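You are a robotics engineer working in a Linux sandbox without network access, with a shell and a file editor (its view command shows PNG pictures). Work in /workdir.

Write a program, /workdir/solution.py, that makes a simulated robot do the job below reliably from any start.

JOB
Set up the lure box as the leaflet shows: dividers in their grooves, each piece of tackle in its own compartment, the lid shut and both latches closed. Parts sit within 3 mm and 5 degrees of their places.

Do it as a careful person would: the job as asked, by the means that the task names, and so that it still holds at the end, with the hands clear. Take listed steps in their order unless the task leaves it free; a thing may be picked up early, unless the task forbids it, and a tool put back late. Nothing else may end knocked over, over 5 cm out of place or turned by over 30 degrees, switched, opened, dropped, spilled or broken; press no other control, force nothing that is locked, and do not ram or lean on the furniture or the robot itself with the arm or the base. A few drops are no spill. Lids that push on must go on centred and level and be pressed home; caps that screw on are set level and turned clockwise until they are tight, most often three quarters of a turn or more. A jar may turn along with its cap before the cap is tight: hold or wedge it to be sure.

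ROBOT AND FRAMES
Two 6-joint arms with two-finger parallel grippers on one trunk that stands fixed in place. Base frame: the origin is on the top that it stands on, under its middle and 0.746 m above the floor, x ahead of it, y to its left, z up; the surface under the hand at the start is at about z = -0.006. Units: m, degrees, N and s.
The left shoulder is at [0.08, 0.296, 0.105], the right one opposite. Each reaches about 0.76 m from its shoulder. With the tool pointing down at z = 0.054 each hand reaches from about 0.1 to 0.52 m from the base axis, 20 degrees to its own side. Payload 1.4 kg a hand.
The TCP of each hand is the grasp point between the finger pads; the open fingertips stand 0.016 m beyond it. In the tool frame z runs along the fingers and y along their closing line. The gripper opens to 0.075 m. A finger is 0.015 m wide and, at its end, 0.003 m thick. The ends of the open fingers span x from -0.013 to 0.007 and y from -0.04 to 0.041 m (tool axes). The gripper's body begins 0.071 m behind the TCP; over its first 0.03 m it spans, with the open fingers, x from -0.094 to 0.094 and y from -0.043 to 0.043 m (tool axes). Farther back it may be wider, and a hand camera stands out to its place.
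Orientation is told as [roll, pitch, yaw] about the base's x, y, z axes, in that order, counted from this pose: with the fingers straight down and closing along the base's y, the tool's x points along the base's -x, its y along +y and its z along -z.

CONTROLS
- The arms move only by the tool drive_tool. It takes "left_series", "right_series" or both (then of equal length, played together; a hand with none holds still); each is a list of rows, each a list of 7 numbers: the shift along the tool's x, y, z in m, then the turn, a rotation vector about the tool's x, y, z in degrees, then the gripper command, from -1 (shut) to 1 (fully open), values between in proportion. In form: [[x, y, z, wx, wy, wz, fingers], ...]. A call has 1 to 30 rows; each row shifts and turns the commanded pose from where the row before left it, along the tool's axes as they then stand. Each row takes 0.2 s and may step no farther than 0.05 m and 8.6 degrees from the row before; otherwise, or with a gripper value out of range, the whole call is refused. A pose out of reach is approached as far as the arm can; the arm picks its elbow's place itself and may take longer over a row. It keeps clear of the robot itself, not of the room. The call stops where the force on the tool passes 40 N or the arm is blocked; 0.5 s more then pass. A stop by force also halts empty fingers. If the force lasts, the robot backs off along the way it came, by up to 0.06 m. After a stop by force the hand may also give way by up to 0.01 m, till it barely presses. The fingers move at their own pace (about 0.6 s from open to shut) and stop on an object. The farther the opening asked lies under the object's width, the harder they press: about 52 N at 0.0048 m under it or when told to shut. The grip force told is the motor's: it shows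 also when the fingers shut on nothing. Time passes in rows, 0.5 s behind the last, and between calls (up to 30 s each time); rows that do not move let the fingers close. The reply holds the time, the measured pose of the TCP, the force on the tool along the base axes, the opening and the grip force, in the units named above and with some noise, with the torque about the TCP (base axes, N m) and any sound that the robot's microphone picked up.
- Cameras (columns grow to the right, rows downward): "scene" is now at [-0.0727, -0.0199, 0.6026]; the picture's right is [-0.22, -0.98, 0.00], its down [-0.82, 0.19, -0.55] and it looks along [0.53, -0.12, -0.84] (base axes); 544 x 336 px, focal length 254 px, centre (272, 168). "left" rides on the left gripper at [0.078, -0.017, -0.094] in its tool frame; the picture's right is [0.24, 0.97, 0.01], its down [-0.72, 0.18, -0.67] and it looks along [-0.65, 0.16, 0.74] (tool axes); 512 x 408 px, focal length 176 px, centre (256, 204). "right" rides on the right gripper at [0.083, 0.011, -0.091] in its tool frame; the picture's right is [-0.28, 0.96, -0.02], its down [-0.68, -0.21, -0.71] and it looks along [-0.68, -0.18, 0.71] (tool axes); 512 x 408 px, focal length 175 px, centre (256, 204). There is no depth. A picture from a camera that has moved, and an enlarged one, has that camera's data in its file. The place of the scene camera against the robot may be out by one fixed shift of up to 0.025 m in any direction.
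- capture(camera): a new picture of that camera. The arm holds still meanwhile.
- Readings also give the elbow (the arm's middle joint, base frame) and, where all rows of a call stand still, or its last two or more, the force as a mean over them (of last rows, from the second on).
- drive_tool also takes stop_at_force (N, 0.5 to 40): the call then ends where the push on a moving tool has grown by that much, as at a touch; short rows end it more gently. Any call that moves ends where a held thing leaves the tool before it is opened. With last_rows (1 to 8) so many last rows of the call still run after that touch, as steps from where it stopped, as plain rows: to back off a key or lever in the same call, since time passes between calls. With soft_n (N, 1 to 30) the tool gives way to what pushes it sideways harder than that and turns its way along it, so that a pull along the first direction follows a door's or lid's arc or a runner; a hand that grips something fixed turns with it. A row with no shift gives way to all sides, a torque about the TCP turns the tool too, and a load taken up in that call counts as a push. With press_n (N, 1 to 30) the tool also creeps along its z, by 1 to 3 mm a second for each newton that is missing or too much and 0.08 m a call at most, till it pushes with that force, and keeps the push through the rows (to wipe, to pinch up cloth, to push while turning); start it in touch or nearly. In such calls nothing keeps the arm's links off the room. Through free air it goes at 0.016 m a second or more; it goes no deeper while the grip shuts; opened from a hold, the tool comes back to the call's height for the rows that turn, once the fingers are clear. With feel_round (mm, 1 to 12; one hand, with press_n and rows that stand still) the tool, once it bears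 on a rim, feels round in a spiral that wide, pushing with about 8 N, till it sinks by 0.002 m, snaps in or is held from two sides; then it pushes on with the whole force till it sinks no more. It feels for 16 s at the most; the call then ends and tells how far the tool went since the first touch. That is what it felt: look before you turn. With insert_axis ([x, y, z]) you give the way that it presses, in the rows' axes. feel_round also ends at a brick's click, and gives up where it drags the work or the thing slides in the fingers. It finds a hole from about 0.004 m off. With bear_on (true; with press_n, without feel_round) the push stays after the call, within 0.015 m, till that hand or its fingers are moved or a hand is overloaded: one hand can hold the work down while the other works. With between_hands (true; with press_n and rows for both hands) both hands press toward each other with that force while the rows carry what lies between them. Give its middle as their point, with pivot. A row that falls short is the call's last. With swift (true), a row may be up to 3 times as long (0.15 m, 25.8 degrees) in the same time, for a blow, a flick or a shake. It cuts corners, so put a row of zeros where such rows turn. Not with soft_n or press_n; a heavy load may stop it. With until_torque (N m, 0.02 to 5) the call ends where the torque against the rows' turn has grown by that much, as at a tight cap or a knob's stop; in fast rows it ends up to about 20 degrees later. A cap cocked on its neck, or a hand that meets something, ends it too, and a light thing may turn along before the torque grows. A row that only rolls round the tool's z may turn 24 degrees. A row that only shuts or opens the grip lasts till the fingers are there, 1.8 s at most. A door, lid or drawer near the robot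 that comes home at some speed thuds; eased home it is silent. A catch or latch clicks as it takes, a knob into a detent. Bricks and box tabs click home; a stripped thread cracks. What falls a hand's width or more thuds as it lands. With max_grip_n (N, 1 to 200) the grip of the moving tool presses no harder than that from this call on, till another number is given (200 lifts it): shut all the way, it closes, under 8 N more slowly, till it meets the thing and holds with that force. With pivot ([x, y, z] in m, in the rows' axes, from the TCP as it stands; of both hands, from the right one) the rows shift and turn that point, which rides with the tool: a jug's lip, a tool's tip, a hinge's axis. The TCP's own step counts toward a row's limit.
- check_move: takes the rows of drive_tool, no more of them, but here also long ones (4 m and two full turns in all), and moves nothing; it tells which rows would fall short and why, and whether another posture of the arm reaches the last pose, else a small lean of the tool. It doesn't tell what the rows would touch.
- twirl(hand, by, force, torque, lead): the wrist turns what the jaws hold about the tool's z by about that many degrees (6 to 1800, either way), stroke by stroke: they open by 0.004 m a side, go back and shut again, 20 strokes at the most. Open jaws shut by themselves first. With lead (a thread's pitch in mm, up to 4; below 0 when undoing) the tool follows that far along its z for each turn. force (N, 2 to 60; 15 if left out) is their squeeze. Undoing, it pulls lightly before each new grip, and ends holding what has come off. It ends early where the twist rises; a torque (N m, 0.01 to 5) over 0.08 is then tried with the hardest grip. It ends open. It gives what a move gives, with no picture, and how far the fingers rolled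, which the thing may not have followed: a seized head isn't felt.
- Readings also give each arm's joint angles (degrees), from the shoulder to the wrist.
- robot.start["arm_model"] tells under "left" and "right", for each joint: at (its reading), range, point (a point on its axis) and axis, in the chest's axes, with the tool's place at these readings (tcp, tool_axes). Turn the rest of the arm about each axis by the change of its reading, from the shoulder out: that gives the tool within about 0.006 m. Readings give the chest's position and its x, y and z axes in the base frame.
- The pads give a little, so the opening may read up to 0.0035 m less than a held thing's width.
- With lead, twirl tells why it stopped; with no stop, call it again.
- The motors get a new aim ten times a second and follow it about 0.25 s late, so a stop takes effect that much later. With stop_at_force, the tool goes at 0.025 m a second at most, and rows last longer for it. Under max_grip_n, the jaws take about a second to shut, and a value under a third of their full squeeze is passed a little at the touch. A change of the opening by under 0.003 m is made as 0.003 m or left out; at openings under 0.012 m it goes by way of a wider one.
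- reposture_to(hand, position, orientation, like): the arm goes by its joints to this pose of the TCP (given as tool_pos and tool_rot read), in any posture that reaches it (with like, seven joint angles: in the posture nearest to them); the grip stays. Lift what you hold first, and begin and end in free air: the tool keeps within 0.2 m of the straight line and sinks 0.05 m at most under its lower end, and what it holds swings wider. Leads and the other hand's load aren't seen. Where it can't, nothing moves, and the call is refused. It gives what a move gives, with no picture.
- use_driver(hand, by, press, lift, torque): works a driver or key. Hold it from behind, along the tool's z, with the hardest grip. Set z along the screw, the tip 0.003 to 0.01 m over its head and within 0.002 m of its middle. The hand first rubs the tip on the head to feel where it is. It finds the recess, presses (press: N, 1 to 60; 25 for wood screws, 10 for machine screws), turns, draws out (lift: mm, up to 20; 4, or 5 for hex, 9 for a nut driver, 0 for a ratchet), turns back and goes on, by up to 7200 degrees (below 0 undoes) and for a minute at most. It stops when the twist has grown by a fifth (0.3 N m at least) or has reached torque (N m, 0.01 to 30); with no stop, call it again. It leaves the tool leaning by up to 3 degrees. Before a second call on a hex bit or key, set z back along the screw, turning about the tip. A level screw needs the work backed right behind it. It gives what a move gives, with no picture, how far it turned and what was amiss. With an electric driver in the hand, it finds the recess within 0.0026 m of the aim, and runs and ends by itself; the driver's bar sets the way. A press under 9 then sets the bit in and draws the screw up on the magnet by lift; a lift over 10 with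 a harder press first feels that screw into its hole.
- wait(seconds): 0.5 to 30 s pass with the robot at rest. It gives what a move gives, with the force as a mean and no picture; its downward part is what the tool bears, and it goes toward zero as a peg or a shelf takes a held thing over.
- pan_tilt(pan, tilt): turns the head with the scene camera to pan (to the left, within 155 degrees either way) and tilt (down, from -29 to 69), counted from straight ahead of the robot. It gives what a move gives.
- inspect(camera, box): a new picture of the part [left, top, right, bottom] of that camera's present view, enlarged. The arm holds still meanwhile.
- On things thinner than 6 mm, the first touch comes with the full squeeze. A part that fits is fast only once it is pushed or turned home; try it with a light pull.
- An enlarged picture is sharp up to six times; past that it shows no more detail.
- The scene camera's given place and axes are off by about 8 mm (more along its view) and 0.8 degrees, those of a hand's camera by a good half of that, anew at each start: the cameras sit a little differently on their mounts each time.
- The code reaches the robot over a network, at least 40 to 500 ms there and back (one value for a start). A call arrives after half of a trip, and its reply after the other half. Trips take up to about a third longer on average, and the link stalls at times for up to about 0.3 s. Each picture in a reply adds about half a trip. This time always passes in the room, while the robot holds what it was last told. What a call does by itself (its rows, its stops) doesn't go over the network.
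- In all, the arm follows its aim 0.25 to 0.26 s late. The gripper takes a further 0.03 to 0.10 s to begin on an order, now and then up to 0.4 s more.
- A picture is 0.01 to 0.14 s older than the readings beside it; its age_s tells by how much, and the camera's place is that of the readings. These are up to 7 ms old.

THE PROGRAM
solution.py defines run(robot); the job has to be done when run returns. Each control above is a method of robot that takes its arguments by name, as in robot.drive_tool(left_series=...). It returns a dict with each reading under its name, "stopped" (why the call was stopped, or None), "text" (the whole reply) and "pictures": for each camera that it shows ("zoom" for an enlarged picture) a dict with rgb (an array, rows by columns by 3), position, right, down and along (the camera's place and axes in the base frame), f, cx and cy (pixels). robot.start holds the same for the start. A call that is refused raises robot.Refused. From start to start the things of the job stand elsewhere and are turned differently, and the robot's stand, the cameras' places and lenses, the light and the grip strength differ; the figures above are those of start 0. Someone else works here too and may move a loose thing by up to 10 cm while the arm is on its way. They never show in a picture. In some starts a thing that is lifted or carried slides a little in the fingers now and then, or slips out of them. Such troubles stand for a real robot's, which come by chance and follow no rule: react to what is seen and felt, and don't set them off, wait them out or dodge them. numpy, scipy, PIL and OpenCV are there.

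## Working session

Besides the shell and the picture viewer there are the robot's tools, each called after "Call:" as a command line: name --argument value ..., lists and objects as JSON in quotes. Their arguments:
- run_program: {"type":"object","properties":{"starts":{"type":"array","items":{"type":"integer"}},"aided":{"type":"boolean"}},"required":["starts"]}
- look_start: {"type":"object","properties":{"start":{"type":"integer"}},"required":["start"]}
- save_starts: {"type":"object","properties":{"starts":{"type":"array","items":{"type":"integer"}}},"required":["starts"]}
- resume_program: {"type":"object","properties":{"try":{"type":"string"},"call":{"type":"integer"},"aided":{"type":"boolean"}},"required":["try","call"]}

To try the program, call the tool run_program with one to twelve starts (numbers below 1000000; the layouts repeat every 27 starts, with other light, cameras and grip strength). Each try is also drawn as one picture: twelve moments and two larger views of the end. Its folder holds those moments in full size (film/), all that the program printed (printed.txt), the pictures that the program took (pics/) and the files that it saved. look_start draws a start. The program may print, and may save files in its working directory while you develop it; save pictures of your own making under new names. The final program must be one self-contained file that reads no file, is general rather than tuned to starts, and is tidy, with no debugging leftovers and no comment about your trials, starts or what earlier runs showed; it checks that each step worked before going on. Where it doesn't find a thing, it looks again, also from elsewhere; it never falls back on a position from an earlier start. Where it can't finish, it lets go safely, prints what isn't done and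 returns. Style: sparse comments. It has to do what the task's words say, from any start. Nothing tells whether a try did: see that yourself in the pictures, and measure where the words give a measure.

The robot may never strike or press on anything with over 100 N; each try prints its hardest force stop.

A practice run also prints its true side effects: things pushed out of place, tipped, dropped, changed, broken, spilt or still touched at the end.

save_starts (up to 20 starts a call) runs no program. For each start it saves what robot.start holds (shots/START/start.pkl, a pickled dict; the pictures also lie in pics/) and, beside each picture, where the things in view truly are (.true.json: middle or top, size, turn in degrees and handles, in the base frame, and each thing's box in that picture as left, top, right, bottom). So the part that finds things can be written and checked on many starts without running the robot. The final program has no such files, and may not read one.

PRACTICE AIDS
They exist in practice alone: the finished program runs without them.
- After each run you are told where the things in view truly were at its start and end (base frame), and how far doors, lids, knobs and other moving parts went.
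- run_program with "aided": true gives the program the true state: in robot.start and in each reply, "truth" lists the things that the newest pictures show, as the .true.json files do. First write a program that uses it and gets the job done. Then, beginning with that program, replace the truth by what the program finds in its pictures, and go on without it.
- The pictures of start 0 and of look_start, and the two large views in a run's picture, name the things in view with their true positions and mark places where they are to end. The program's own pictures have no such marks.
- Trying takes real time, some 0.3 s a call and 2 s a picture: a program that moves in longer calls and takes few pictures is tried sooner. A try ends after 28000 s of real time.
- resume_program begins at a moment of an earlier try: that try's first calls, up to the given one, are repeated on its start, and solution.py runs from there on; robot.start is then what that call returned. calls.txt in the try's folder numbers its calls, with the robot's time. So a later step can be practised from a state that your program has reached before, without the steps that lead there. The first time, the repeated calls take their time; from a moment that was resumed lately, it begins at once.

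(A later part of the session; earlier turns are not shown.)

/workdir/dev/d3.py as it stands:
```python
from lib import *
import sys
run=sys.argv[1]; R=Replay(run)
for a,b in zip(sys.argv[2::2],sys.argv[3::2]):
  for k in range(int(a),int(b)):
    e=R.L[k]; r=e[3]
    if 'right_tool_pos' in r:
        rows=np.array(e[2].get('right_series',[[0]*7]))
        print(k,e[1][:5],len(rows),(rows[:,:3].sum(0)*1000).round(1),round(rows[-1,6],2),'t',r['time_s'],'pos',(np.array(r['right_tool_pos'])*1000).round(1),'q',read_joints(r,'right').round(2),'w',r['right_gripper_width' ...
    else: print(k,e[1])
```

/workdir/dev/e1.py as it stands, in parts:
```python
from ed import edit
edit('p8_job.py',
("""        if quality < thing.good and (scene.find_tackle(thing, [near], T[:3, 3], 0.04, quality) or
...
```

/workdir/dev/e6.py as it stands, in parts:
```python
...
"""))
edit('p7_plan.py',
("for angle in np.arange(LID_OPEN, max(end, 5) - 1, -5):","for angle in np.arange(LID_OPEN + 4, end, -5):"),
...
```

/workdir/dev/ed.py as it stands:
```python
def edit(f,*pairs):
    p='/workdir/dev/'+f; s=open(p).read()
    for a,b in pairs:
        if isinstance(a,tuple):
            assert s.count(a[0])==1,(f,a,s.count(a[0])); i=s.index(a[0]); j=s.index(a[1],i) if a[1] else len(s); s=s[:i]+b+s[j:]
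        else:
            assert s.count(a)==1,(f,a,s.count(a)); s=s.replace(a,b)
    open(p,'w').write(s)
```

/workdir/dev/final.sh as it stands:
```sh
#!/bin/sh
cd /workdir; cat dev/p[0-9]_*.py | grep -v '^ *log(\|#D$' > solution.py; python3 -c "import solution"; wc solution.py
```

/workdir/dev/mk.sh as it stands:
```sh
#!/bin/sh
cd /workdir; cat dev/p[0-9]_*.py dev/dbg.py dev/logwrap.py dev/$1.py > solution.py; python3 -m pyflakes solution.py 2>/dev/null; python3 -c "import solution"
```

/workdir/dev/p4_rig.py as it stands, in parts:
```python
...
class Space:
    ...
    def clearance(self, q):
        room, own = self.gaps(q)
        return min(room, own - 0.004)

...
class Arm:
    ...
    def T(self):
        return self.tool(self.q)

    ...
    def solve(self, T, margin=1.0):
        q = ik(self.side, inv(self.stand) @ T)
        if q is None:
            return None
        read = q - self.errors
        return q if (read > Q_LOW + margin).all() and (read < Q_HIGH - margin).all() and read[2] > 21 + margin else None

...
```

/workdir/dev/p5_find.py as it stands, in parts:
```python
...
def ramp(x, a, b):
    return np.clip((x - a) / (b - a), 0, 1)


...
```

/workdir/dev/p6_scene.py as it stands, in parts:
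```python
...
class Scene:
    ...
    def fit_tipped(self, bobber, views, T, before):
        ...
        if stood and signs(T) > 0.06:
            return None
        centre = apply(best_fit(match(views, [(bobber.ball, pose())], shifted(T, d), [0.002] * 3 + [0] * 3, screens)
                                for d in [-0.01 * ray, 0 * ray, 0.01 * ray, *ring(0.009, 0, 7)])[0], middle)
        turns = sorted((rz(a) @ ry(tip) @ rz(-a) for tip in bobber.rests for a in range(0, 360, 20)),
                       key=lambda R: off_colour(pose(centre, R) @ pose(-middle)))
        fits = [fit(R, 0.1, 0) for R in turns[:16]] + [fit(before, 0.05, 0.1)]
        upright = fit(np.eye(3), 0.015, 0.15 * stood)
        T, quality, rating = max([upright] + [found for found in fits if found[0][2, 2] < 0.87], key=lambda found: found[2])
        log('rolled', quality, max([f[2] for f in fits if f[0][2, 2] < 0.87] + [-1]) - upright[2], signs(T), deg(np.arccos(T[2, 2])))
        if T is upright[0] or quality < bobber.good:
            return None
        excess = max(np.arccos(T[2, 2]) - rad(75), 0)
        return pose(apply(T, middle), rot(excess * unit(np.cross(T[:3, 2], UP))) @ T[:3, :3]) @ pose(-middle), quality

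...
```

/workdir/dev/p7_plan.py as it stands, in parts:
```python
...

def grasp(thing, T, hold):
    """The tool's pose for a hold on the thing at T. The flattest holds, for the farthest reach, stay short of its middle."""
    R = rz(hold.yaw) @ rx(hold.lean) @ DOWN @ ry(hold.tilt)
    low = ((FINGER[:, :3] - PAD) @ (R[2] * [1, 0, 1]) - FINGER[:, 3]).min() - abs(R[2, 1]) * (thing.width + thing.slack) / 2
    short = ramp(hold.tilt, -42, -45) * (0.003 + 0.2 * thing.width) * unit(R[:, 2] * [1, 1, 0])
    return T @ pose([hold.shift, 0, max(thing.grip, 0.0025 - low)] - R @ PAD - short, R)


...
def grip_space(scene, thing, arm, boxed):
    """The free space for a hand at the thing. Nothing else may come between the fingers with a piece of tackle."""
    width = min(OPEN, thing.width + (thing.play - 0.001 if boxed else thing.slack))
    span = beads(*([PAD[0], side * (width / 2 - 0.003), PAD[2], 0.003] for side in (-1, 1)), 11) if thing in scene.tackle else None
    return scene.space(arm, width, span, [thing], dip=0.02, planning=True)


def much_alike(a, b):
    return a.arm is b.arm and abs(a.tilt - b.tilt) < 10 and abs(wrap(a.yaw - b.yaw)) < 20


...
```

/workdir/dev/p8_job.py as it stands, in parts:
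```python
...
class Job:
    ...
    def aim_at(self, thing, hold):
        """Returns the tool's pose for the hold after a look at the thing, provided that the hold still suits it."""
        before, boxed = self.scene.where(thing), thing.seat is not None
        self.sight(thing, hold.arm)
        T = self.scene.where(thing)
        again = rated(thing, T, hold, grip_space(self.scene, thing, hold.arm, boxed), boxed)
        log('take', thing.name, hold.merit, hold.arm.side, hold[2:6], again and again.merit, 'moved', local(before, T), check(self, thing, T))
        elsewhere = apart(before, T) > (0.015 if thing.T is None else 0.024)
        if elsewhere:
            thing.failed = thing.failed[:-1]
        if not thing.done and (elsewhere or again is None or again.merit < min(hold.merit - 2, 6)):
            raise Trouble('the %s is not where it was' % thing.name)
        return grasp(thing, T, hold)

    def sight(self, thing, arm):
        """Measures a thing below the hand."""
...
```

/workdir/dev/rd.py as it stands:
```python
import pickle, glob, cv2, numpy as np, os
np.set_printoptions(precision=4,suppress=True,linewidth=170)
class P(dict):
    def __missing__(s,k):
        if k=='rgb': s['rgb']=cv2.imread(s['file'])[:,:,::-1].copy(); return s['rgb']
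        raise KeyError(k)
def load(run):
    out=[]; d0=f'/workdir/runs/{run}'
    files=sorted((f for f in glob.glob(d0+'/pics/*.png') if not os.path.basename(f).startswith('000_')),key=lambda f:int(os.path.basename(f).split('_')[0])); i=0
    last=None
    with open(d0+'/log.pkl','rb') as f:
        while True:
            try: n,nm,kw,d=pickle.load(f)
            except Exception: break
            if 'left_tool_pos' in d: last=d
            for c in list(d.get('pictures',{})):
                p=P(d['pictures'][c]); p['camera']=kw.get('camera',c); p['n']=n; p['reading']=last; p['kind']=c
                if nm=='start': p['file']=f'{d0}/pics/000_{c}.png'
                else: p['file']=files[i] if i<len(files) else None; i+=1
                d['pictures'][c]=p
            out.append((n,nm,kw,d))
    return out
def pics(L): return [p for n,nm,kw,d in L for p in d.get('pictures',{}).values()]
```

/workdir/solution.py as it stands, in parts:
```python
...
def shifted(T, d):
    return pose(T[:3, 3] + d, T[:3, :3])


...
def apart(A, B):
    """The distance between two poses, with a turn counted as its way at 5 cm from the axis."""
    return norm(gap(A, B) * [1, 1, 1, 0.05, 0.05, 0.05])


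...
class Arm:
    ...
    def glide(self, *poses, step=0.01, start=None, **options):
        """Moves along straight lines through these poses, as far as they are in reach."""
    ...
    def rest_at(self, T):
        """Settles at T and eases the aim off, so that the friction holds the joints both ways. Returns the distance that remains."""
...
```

View /tmp/a.png

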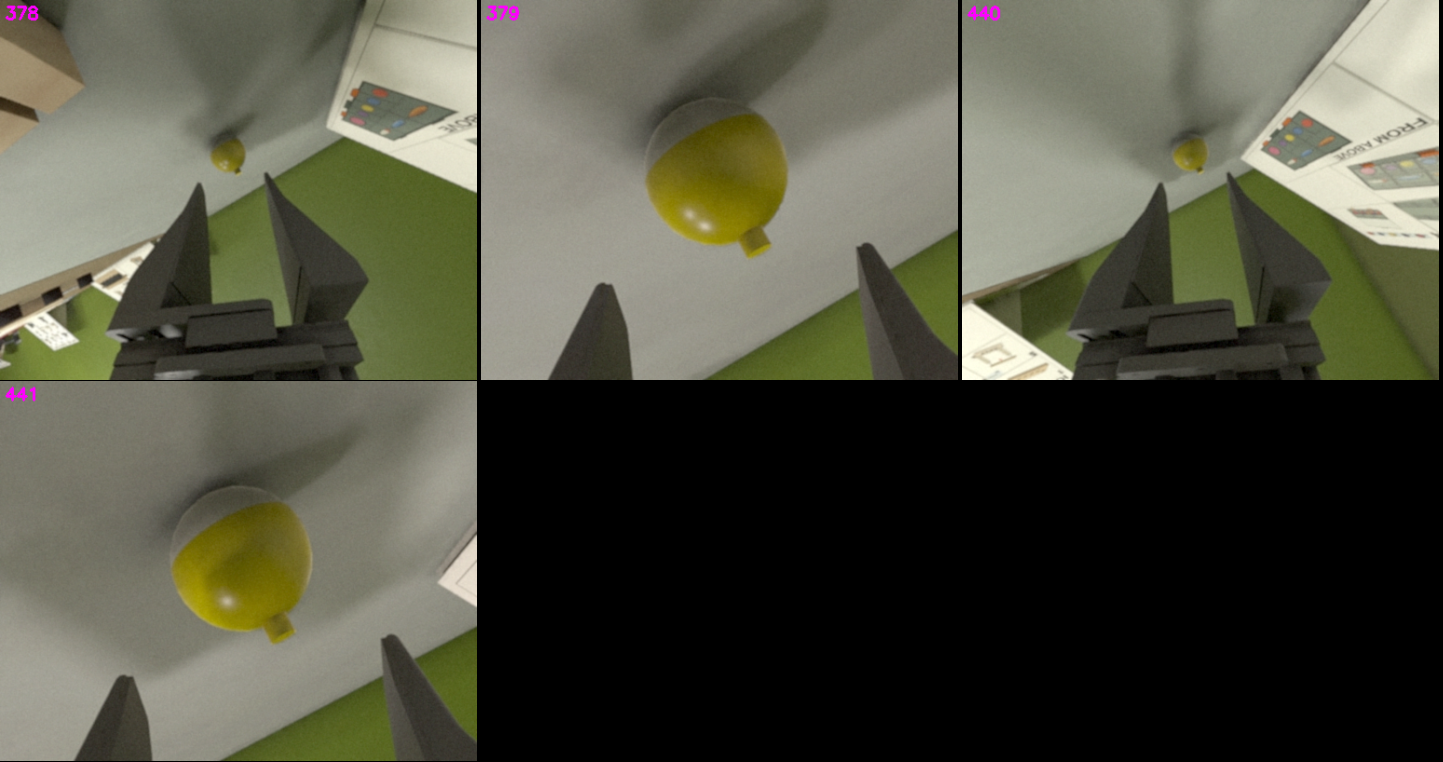

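```bash
cd /workdir; for r in runs/06[78]_*; do grep -B5 "not get hold" $r/out.txt | grep " take \| rest \|gripped" | cut -c1-125 | sed "s/^/${r##*start} /"; done | grep -v "^512\|^523"; grep -n "grasp(" dev/p*.py | wc -l; grep -n "def ramp" -A2 dev/p0_core.py
```

```text
513 691 1257 take blue crankbait 13.340 left (-22, 0, 0, 0) 13.340 moved [1.  0.2 1.2 0.  0.  0.7] 
513 694 1261 take blue crankbait 13.340 left (-22, 0, 0, 0) 13.340 moved [-0.9  1.1 -0.   0.   0.   0.6] 
513 695 1265 gripped None inf 32.700 [2.3, 0.8, 2.9]
518 106 165 take divider 10.453 right (-22, 0, 0, 270) 10.453 moved [-0.1 -1.7  0.   0.   0.   0.1] 
518 107 172 gripped None inf 23.300 [6.9, 0.6, 1.1]
520 429 787 take leader spool 9.201 right (-8, 0, 0, 60) 9.223 moved [ 1.1  0.6 -0.   0.   0.   0. ] 
520 434 793 rest 8.101 8.517
520 434 793 gripped None 0.009 69.400 [2.6, 0.1, 1.9]
521 740 1206 take orange crankbait 8.932 right (-22, 23, 0, 0) 9.370 moved [ 0.6 -0.1 -0.1  0.  -0.1  0.2] 
521 741 1211 gripped None inf 25.500 [0.9, -2.5, 5.5]
525 505 809 take swivel tub 9.551 left (-45, 0, 0, 285) 10.650 moved [-4.5 11.9  3.2  0.   0.   0. ] 
525 508 820 rest 0.773 0.646
525 509 823 gripped None 0.001 0.000 [1.3, -0.1, 0.0]
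526 460 707 take split shot tub 13.100 right (-30, 0, 0, 315) 13.100 moved [3.7 1.2 0.2 0.  0.  0. ] 
526 465 714 rest 0.351 2.433
526 468 718 rest 1.372 5.465
526 468 718 gripped None 0.005 46.000 [1.8, -3.6, -0.7]
14
```

```bash
cd /workdir/dev; python3 d3.py 068_start526 458 470 | cut -c1-170; python3 d3.py 068_start520 427 436| cut -c1-170;  python3 d3.py 067_start518 103 110| cut -c1-170; sed 's/right/left/g' d3.py > d3l.py; python3 d3l.py 067_start513 692 698 | cut -c1-170; cat t2.py | head -30; cd ..; for r in runs/06[78]_*; do grep " rest " $r/out.txt | awk -v r=${r##*start} '$5>3{print r,$0}'; done
```

```text
458 drive 7 [  7.1 -12.7  -4.9] 0.23 t 707.1 pos [ 316.7 -810.6   66.6] q [-64.18  53.81  42.33  52.92  -8.2  -20.23] w 0.046 [6.4, -10.8, 2.5]
459 capture
460 inspect
461 drive 10 [11.8 13.5 27.3] 0.23 t 710.4 pos [ 325.7 -809.6   38.6] q [-63.32  54.    48.41  46.51  -8.11 -19.92] w 0.046 [4.7, -10.9, 1.7]
462 drive 2 [1.9 0.5 1.6] 0.23 t 711.4 pos [ 325.2 -808.8   33.7] q [-63.33  53.87  49.69  45.51  -8.1  -19.91] w 0.046 [4.1, -11.5, 0.7]
463 drive 2 [-6.4 -1.  -8.4] 0.23 t 712.3 pos [ 326.5 -810.5   40.4] q [-63.29  53.8   48.53  46.14  -8.1  -19.88] w 0.046 [0.5, -2.0, -2.3]
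464 drive 3 [28.   5.4 28.6] 0.23 t 713.6 pos [ 325.4 -809.1   36. ] q [-63.3   53.96  49.02  46.04  -8.   -19.8 ] w 0.046 [-2.7, 4.2, 0.9]
465 drive 2 [-12.2  -6.1 -10.9] 0.23 t 714.5 pos [ 324.2 -809.8   33.7] q [-63.47  54.28  48.88  46.08  -8.11 -19.8 ] w 0.046 [0.9, -1.9, 0.3]
466 drive 2 [ -7.4  -0.4 -14.7] 0.23 t 715.5 pos [ 325.  -808.2   34.3] q [-63.32  54.17  48.88  46.39  -8.1  -19.81] w 0.046 [1.0, -1.5, -3.2]
467 drive 2 [-1.7 -0.3 -2.2] 0.23 t 716.5 pos [ 325.  -808.2   35.8] q [-63.32  54.03  48.81  46.49  -8.08 -19.8 ] w 0.046 [1.7, -3.4, -2.5]
468 drive 2 [4.5 0.2 9.2] 0.23 t 717.5 pos [ 323.8 -806.7   32.4] q [-63.37  53.87  49.77  46.08  -8.1  -19.81] w 0.046 [1.8, -3.6, -0.7]
469 drive 1 [0. 0. 0.] 0.23 t 718.3 pos [ 323.8 -806.7   32.3] q [-63.37  53.91  49.71  46.11  -8.1  -19.81] w 0.046 [-0.1, 1.0, -2.9]
427 drive 7 [-1.   0.5 22.3] 0.87 t 786.8 pos [  13.6 -141.2   51.2] q [101.91 -24.91 139.83  55.15   5.39  40.18] w 0.0694 [1.0, -0.2, 2.1]
428 capture
429 inspect
430 check_move
431 drive 7 [ 5.3 -1.5 29.4] 0.87 t 790.7 pos [  15.6 -133.6   23.5] q [101.49 -23.17 145.43  45.92   6.1   39.81] w 0.0694 [1.1, 1.8, 3.6]
432 check_move
433 check_move
434 drive 2 [-5.1  3.6 -2.5] 0.87 t 792.6 pos [  15.9 -133.2   23. ] q [101.7  -23.1  145.5   45.7    6.41  39.7 ] w 0.0694 [2.6, 0.1, 1.9]
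435 drive 1 [0. 0. 0.] 0.87 t 793.7 pos [  15.5 -133.2   23. ] q [101.92 -23.11 145.5   45.68   6.49  39.67] w 0.0694 [2.8, 0.7, 1.0]
103 capture
104 inspect
105 drive 15 [  39.  -226.6   -5.6] -0.39 t 165.0 pos [ 507.2 -154.    73.4] q [ 15.49  47.14  49.03  78.8  -21.08 -70.01] w 0.0233 [-12.7, -2.3, -3.8]
106 capture
107 drive 9 [-3.5  2.2 21.1] -0.39 t 171.6 pos [ 511.1 -141.4   48.7] q [ 16.78  46.78  55.39  71.21 -21.22 -69.89] w 0.0233 [6.9, 0.6, 1.1]
108 drive 1 [0. 0. 0.] -0.39 t 172.4 pos [ 511.3 -141.3   48.7] q [ 16.79  46.77  55.41  71.13 -21.21 -69.91] w 0.0233 [6.6, 1.4, 2.1]
109 drive 5 [ -6.1   2.7 -17. ] -0.39 t 174.0 pos [ 509.1 -141.3   75.2] q [ 16.86  48.9   45.5   80.19 -21.21 -69.92] w 0.0233 [-11.9, -3.8, -4.2]
692 drive 7 [13.8  6.9 19.5] -0.12 t 1260.7 pos [91.  96.9 51.3] q [-74.82 -16.5  134.7   55.38  22.02  73.51] w 0.0327 [-1.7, -0.5, 1.9]
693 capture
694 inspect
695 drive 9 [ 7.2 -1.8 28.9] -0.12 t 1264.8 pos [90.3 95.1 23. ] q [-75.22 -14.2  139.89  47.32  21.84  72.58] w 0.0327 [2.3, 0.8, 2.9]
696 drive 1 [0. 0. 0.] -0.12 t 1265.8 pos [90.5 94.3 22.8] q [-75.22 -14.12 139.88  47.1   21.84  72.57] w 0.0327 [2.1, -0.2, 3.7]
697 drive 10 [-18.9   8.  -58.5] -0.12 t 1268.7 pos [96.2 95.8 71.1] q [-73.62 -17.1  130.51  60.21  21.92  74.09] w 0.0327 [-2.1, 0.2, -4.1]
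import sys,glob,re,os
from rd import *
import numpy as np
tot=0
for d in sorted(glob.glob('/workdir/runs/*/log.pkl')):
    run=d.split('/')[-2]
    if run[:3]<'040': continue
    L=[e for e in load(run)]
    for side in('left','right'):
        D=[(k,e[3]) for k,e in enumerate(L) if e[1]=='drive_tool' and side+'_tool_pos' in e[3]]
        for (_,p),(_,a),(k,b) in zip(D,D[1:],D[2:]):
            rows=L[k][2].get(side+'_series')
            if rows is None or np.abs(np.array(rows)[:,:6]).max()>0: continue
            tot+=1; P,A,B=[np.array(x[side+'_tool_pos'])*1000 for x in(p,a,b)]
            if np.linalg.norm(B-A)>3.5 and L[k][2].get('max_grip_n')!=45:
                print(run,k,side[0],A.round(),'prev',(A-P).round(),'now',(B-A).round(),'w %.0f>%.0f'%(a[side+'_gripper_width']*1000,b[side+'_gripper_width']*1000),'q3 %.0f'%a[side+'_joint angles'][3])
print(tot)
506 185 288 rest 2.487 3.308
509 289 501 rest 2.668 4.898
511 162 278 rest 3.277 3.112
513 409 765 rest 2.298 7.898
513 413 770 rest 2.622 3.332
512 325 518 rest 2.917 5.178
519 165 267 rest 3.125 3.102
520 434 793 rest 8.101 8.517
523 382 676 rest 1.058 6.579
525 195 337 rest 4.281 4.480
526 272 448 rest 5.311 4.688
526 468 718 rest 1.372 5.465
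```

```bash
cd /workdir/dev; cat > e2.py <<'E'
from ed import edit
edit('p7_plan.py',
('''def grasp(thing, T, hold):
    """The tool's pose for a hold on the thing at T. The flattest holds, for the farthest reach, stay short of its middle."""
''','''def grasp(thing, T, hold, depth=0.0):
    """The tool's pose for a hold on the thing at T. The flattest holds, for the farthest reach, get to its middle only at depth 1."""
'''),
("    short = ramp(hold.tilt, -42, -45) * (0.003","    short = (1 - depth) * ramp(hold.tilt, -42, -45) * (0.003"),
('''def much_alike(a, b):
''','''def deepest_grasp(scene, thing, hold):
    """The tool's pose for a hold on a thing on the table, as deep as the arm reaches."""
    space = grip_space(scene, thing, hold.arm, False)
    for depth in np.linspace(1, 0, 11):
        G = grasp(thing, thing.T, hold, depth)
        q = hold.arm.solve(G, 3)
        if q is not None and space.clearance(q) > 0.003:
            break
    return G


def much_alike(a, b):
'''))
edit('p8_job.py',
("""        return grasp(thing, T, hold)

    def sight(""","""        return grasp(thing, T, hold) if thing.T is None else deepest_grasp(self.scene, thing, hold)

    def sight("""))
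E
grep -c deepest_grasp p7_plan.py p8_job.py; sed -n '/def take/,/return True/p' p8_job.py | head -16
```

```text
p7_plan.py:0
p8_job.py:0
    def take(self, thing, hold):
        """Closes the fingers on the thing, unless a closer look shows it in its place. Returns whether they did."""
        arm = hold.arm
        self.use(arm)
        arm.opening = opening = min(OPEN, thing.width + (thing.slack if thing.seat is None else thing.play))
        self.go(arm, shifted(grasp(thing, self.scene.where(thing), hold), hold.out))
        thing.failed += (hold,)
        G, share = self.aim_at(thing, hold), 0.85
        if thing.done:
            return False
        if thing.T is not None:
            arm.glide(shifted(G, 0.6 * hold.out), rest=3)
            G, share = self.aim_at(thing, hold), 0.5
        stopped, thing.looks = arm.glide(shifted(G, share * hold.out), G, step=0.008), 0
        miss = np.inf if stopped or apart(arm.T, G) > 0.009 else arm.rest_at(G)
        if miss < 0.005:
```

```bash
cd /workdir/dev; python3 - <<'E'
s=open('e2.py').read()
s=s[:s.index("edit('p8_job.py'")]+'''edit('p8_job.py',
("""        stopped, thing.looks = arm.glide(shifted(G, share * hold.out), G, step=0.008), 0
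        miss = np.inf if stopped or apart(arm.T, G) > 0.009 else arm.rest_at(G)
""","""        goal = G if thing.T is None else deepest_grasp(self.scene, thing, hold)
        stopped, thing.looks = arm.glide(shifted(G, share * hold.out), goal, step=0.008), 0
        miss = np.inf if stopped or apart(arm.T, goal) > 0.009 else arm.rest_at(goal)
"""))
'''
open('e2.py','w').write(s)
E
python3 e2.py; cd ..; sh dev/final.sh; cp solution.py /tmp/final.py; cat > dev/unused.py <<'E'
import ast,re,collections
src=open('/workdir/solution.py').read(); tree=ast.parse(src)
loads=collections.Counter()
for n in ast.walk(tree):
    if isinstance(n,ast.Name) and isinstance(n.ctx,ast.Load): loads[n.id]+=1
    if isinstance(n,ast.Attribute) and isinstance(n.ctx,ast.Load): loads[n.attr]+=1
for n in ast.walk(tree):
    if isinstance(n,(ast.FunctionDef,ast.ClassDef)) and not loads[n.name] and n.name[:2]!='__': print('unused def',n.name,n.lineno)
    if isinstance(n,ast.Attribute) and isinstance(n.ctx,ast.Store) and not loads[n.attr]: print('unused attr',n.attr,n.lineno)
    if isinstance(n,ast.Name) and isinstance(n.ctx,ast.Store) and not loads[n.id] and n.id!='_': print('unused name',n.id,n.lineno)
    if isinstance(n,(ast.Import,ast.ImportFrom)):
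        for a in n.names:
            if not loads[a.asname or a.name]: print('unused import',a.name)
    if isinstance(n,ast.FunctionDef):
        L={m.id for m in ast.walk(n) if isinstance(m,ast.Name) and isinstance(m.ctx,ast.Load)}
        for v in {m.id for m in ast.walk(n) if isinstance(m,ast.Name) and isinstance(m.ctx,ast.Store)}|{a.arg for a in n.args.args}:
            if v not in L and v not in('_','self'): print('unused local',n.name,v,n.lineno)
import builtins
stores={n.id for n in ast.walk(tree) if isinstance(n,ast.Name) and not isinstance(n.ctx,ast.Load)}|{n.name for n in ast.walk(tree) if isinstance(n,(ast.FunctionDef,ast.ClassDef,ast.ExceptHandler))}|{n.arg for n in ast.walk(tree) if isinstance(n,ast.arg)}|{n.asname or n.name for n in ast.walk(tree) if isinstance(n,ast.alias)}
print('undefined',{n.id for n in ast.walk(tree) if isinstance(n,ast.Name)}-stores-set(dir(builtins)))
print('longest',sorted(map(len,src.splitlines()))[-5:])
E
python3 dev/unused.py; grep -n "print(\|open(\|truth\|pickle\|start [0-9]" solution.py; head -22 solution.py; sh dev/mk.sh r10
```

```text
  2827  18196 142518 solution.py
unused local shut_box_bands faced 526
unused def run 2808
unused local fit_tipped rating 1706
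unused name rating 1733
undefined set()
longest [144, 145, 147, 148, 153]
2815:            print('Could not %s: %s.' % (name, trouble))
2822:            print('Not done: %s.' % '; '.join([name] + [later[0] for later in steps if later[1] != job.put_back]))
"""Stocks the lure box as its leaflet shows, then shuts the lid and both latches."""
import copy
import itertools
import re
from collections import namedtuple

import cv2
import numpy as np
from scipy import ndimage
from scipy.spatial import ConvexHull
from scipy.spatial.transform import Rotation

rad, deg, norm = np.radians, np.degrees, np.linalg.norm
UP = np.array([0.0, 0.0, 1.0])
DOWN = np.diag([-1.0, 1.0, -1.0])


# ---------------------------------------------------------------- geometry

def rot(v):
    return cv2.Rodrigues(np.asarray(v, float))[0]
```

```bash
cd /workdir; sed -i 's/T, quality, rating = max(\[upright\]/T, quality, _ = max([upright]/' dev/p6_scene.py; grep -c rating dev/p6_scene.py; sh dev/mk.sh r10
```

```text
0
```

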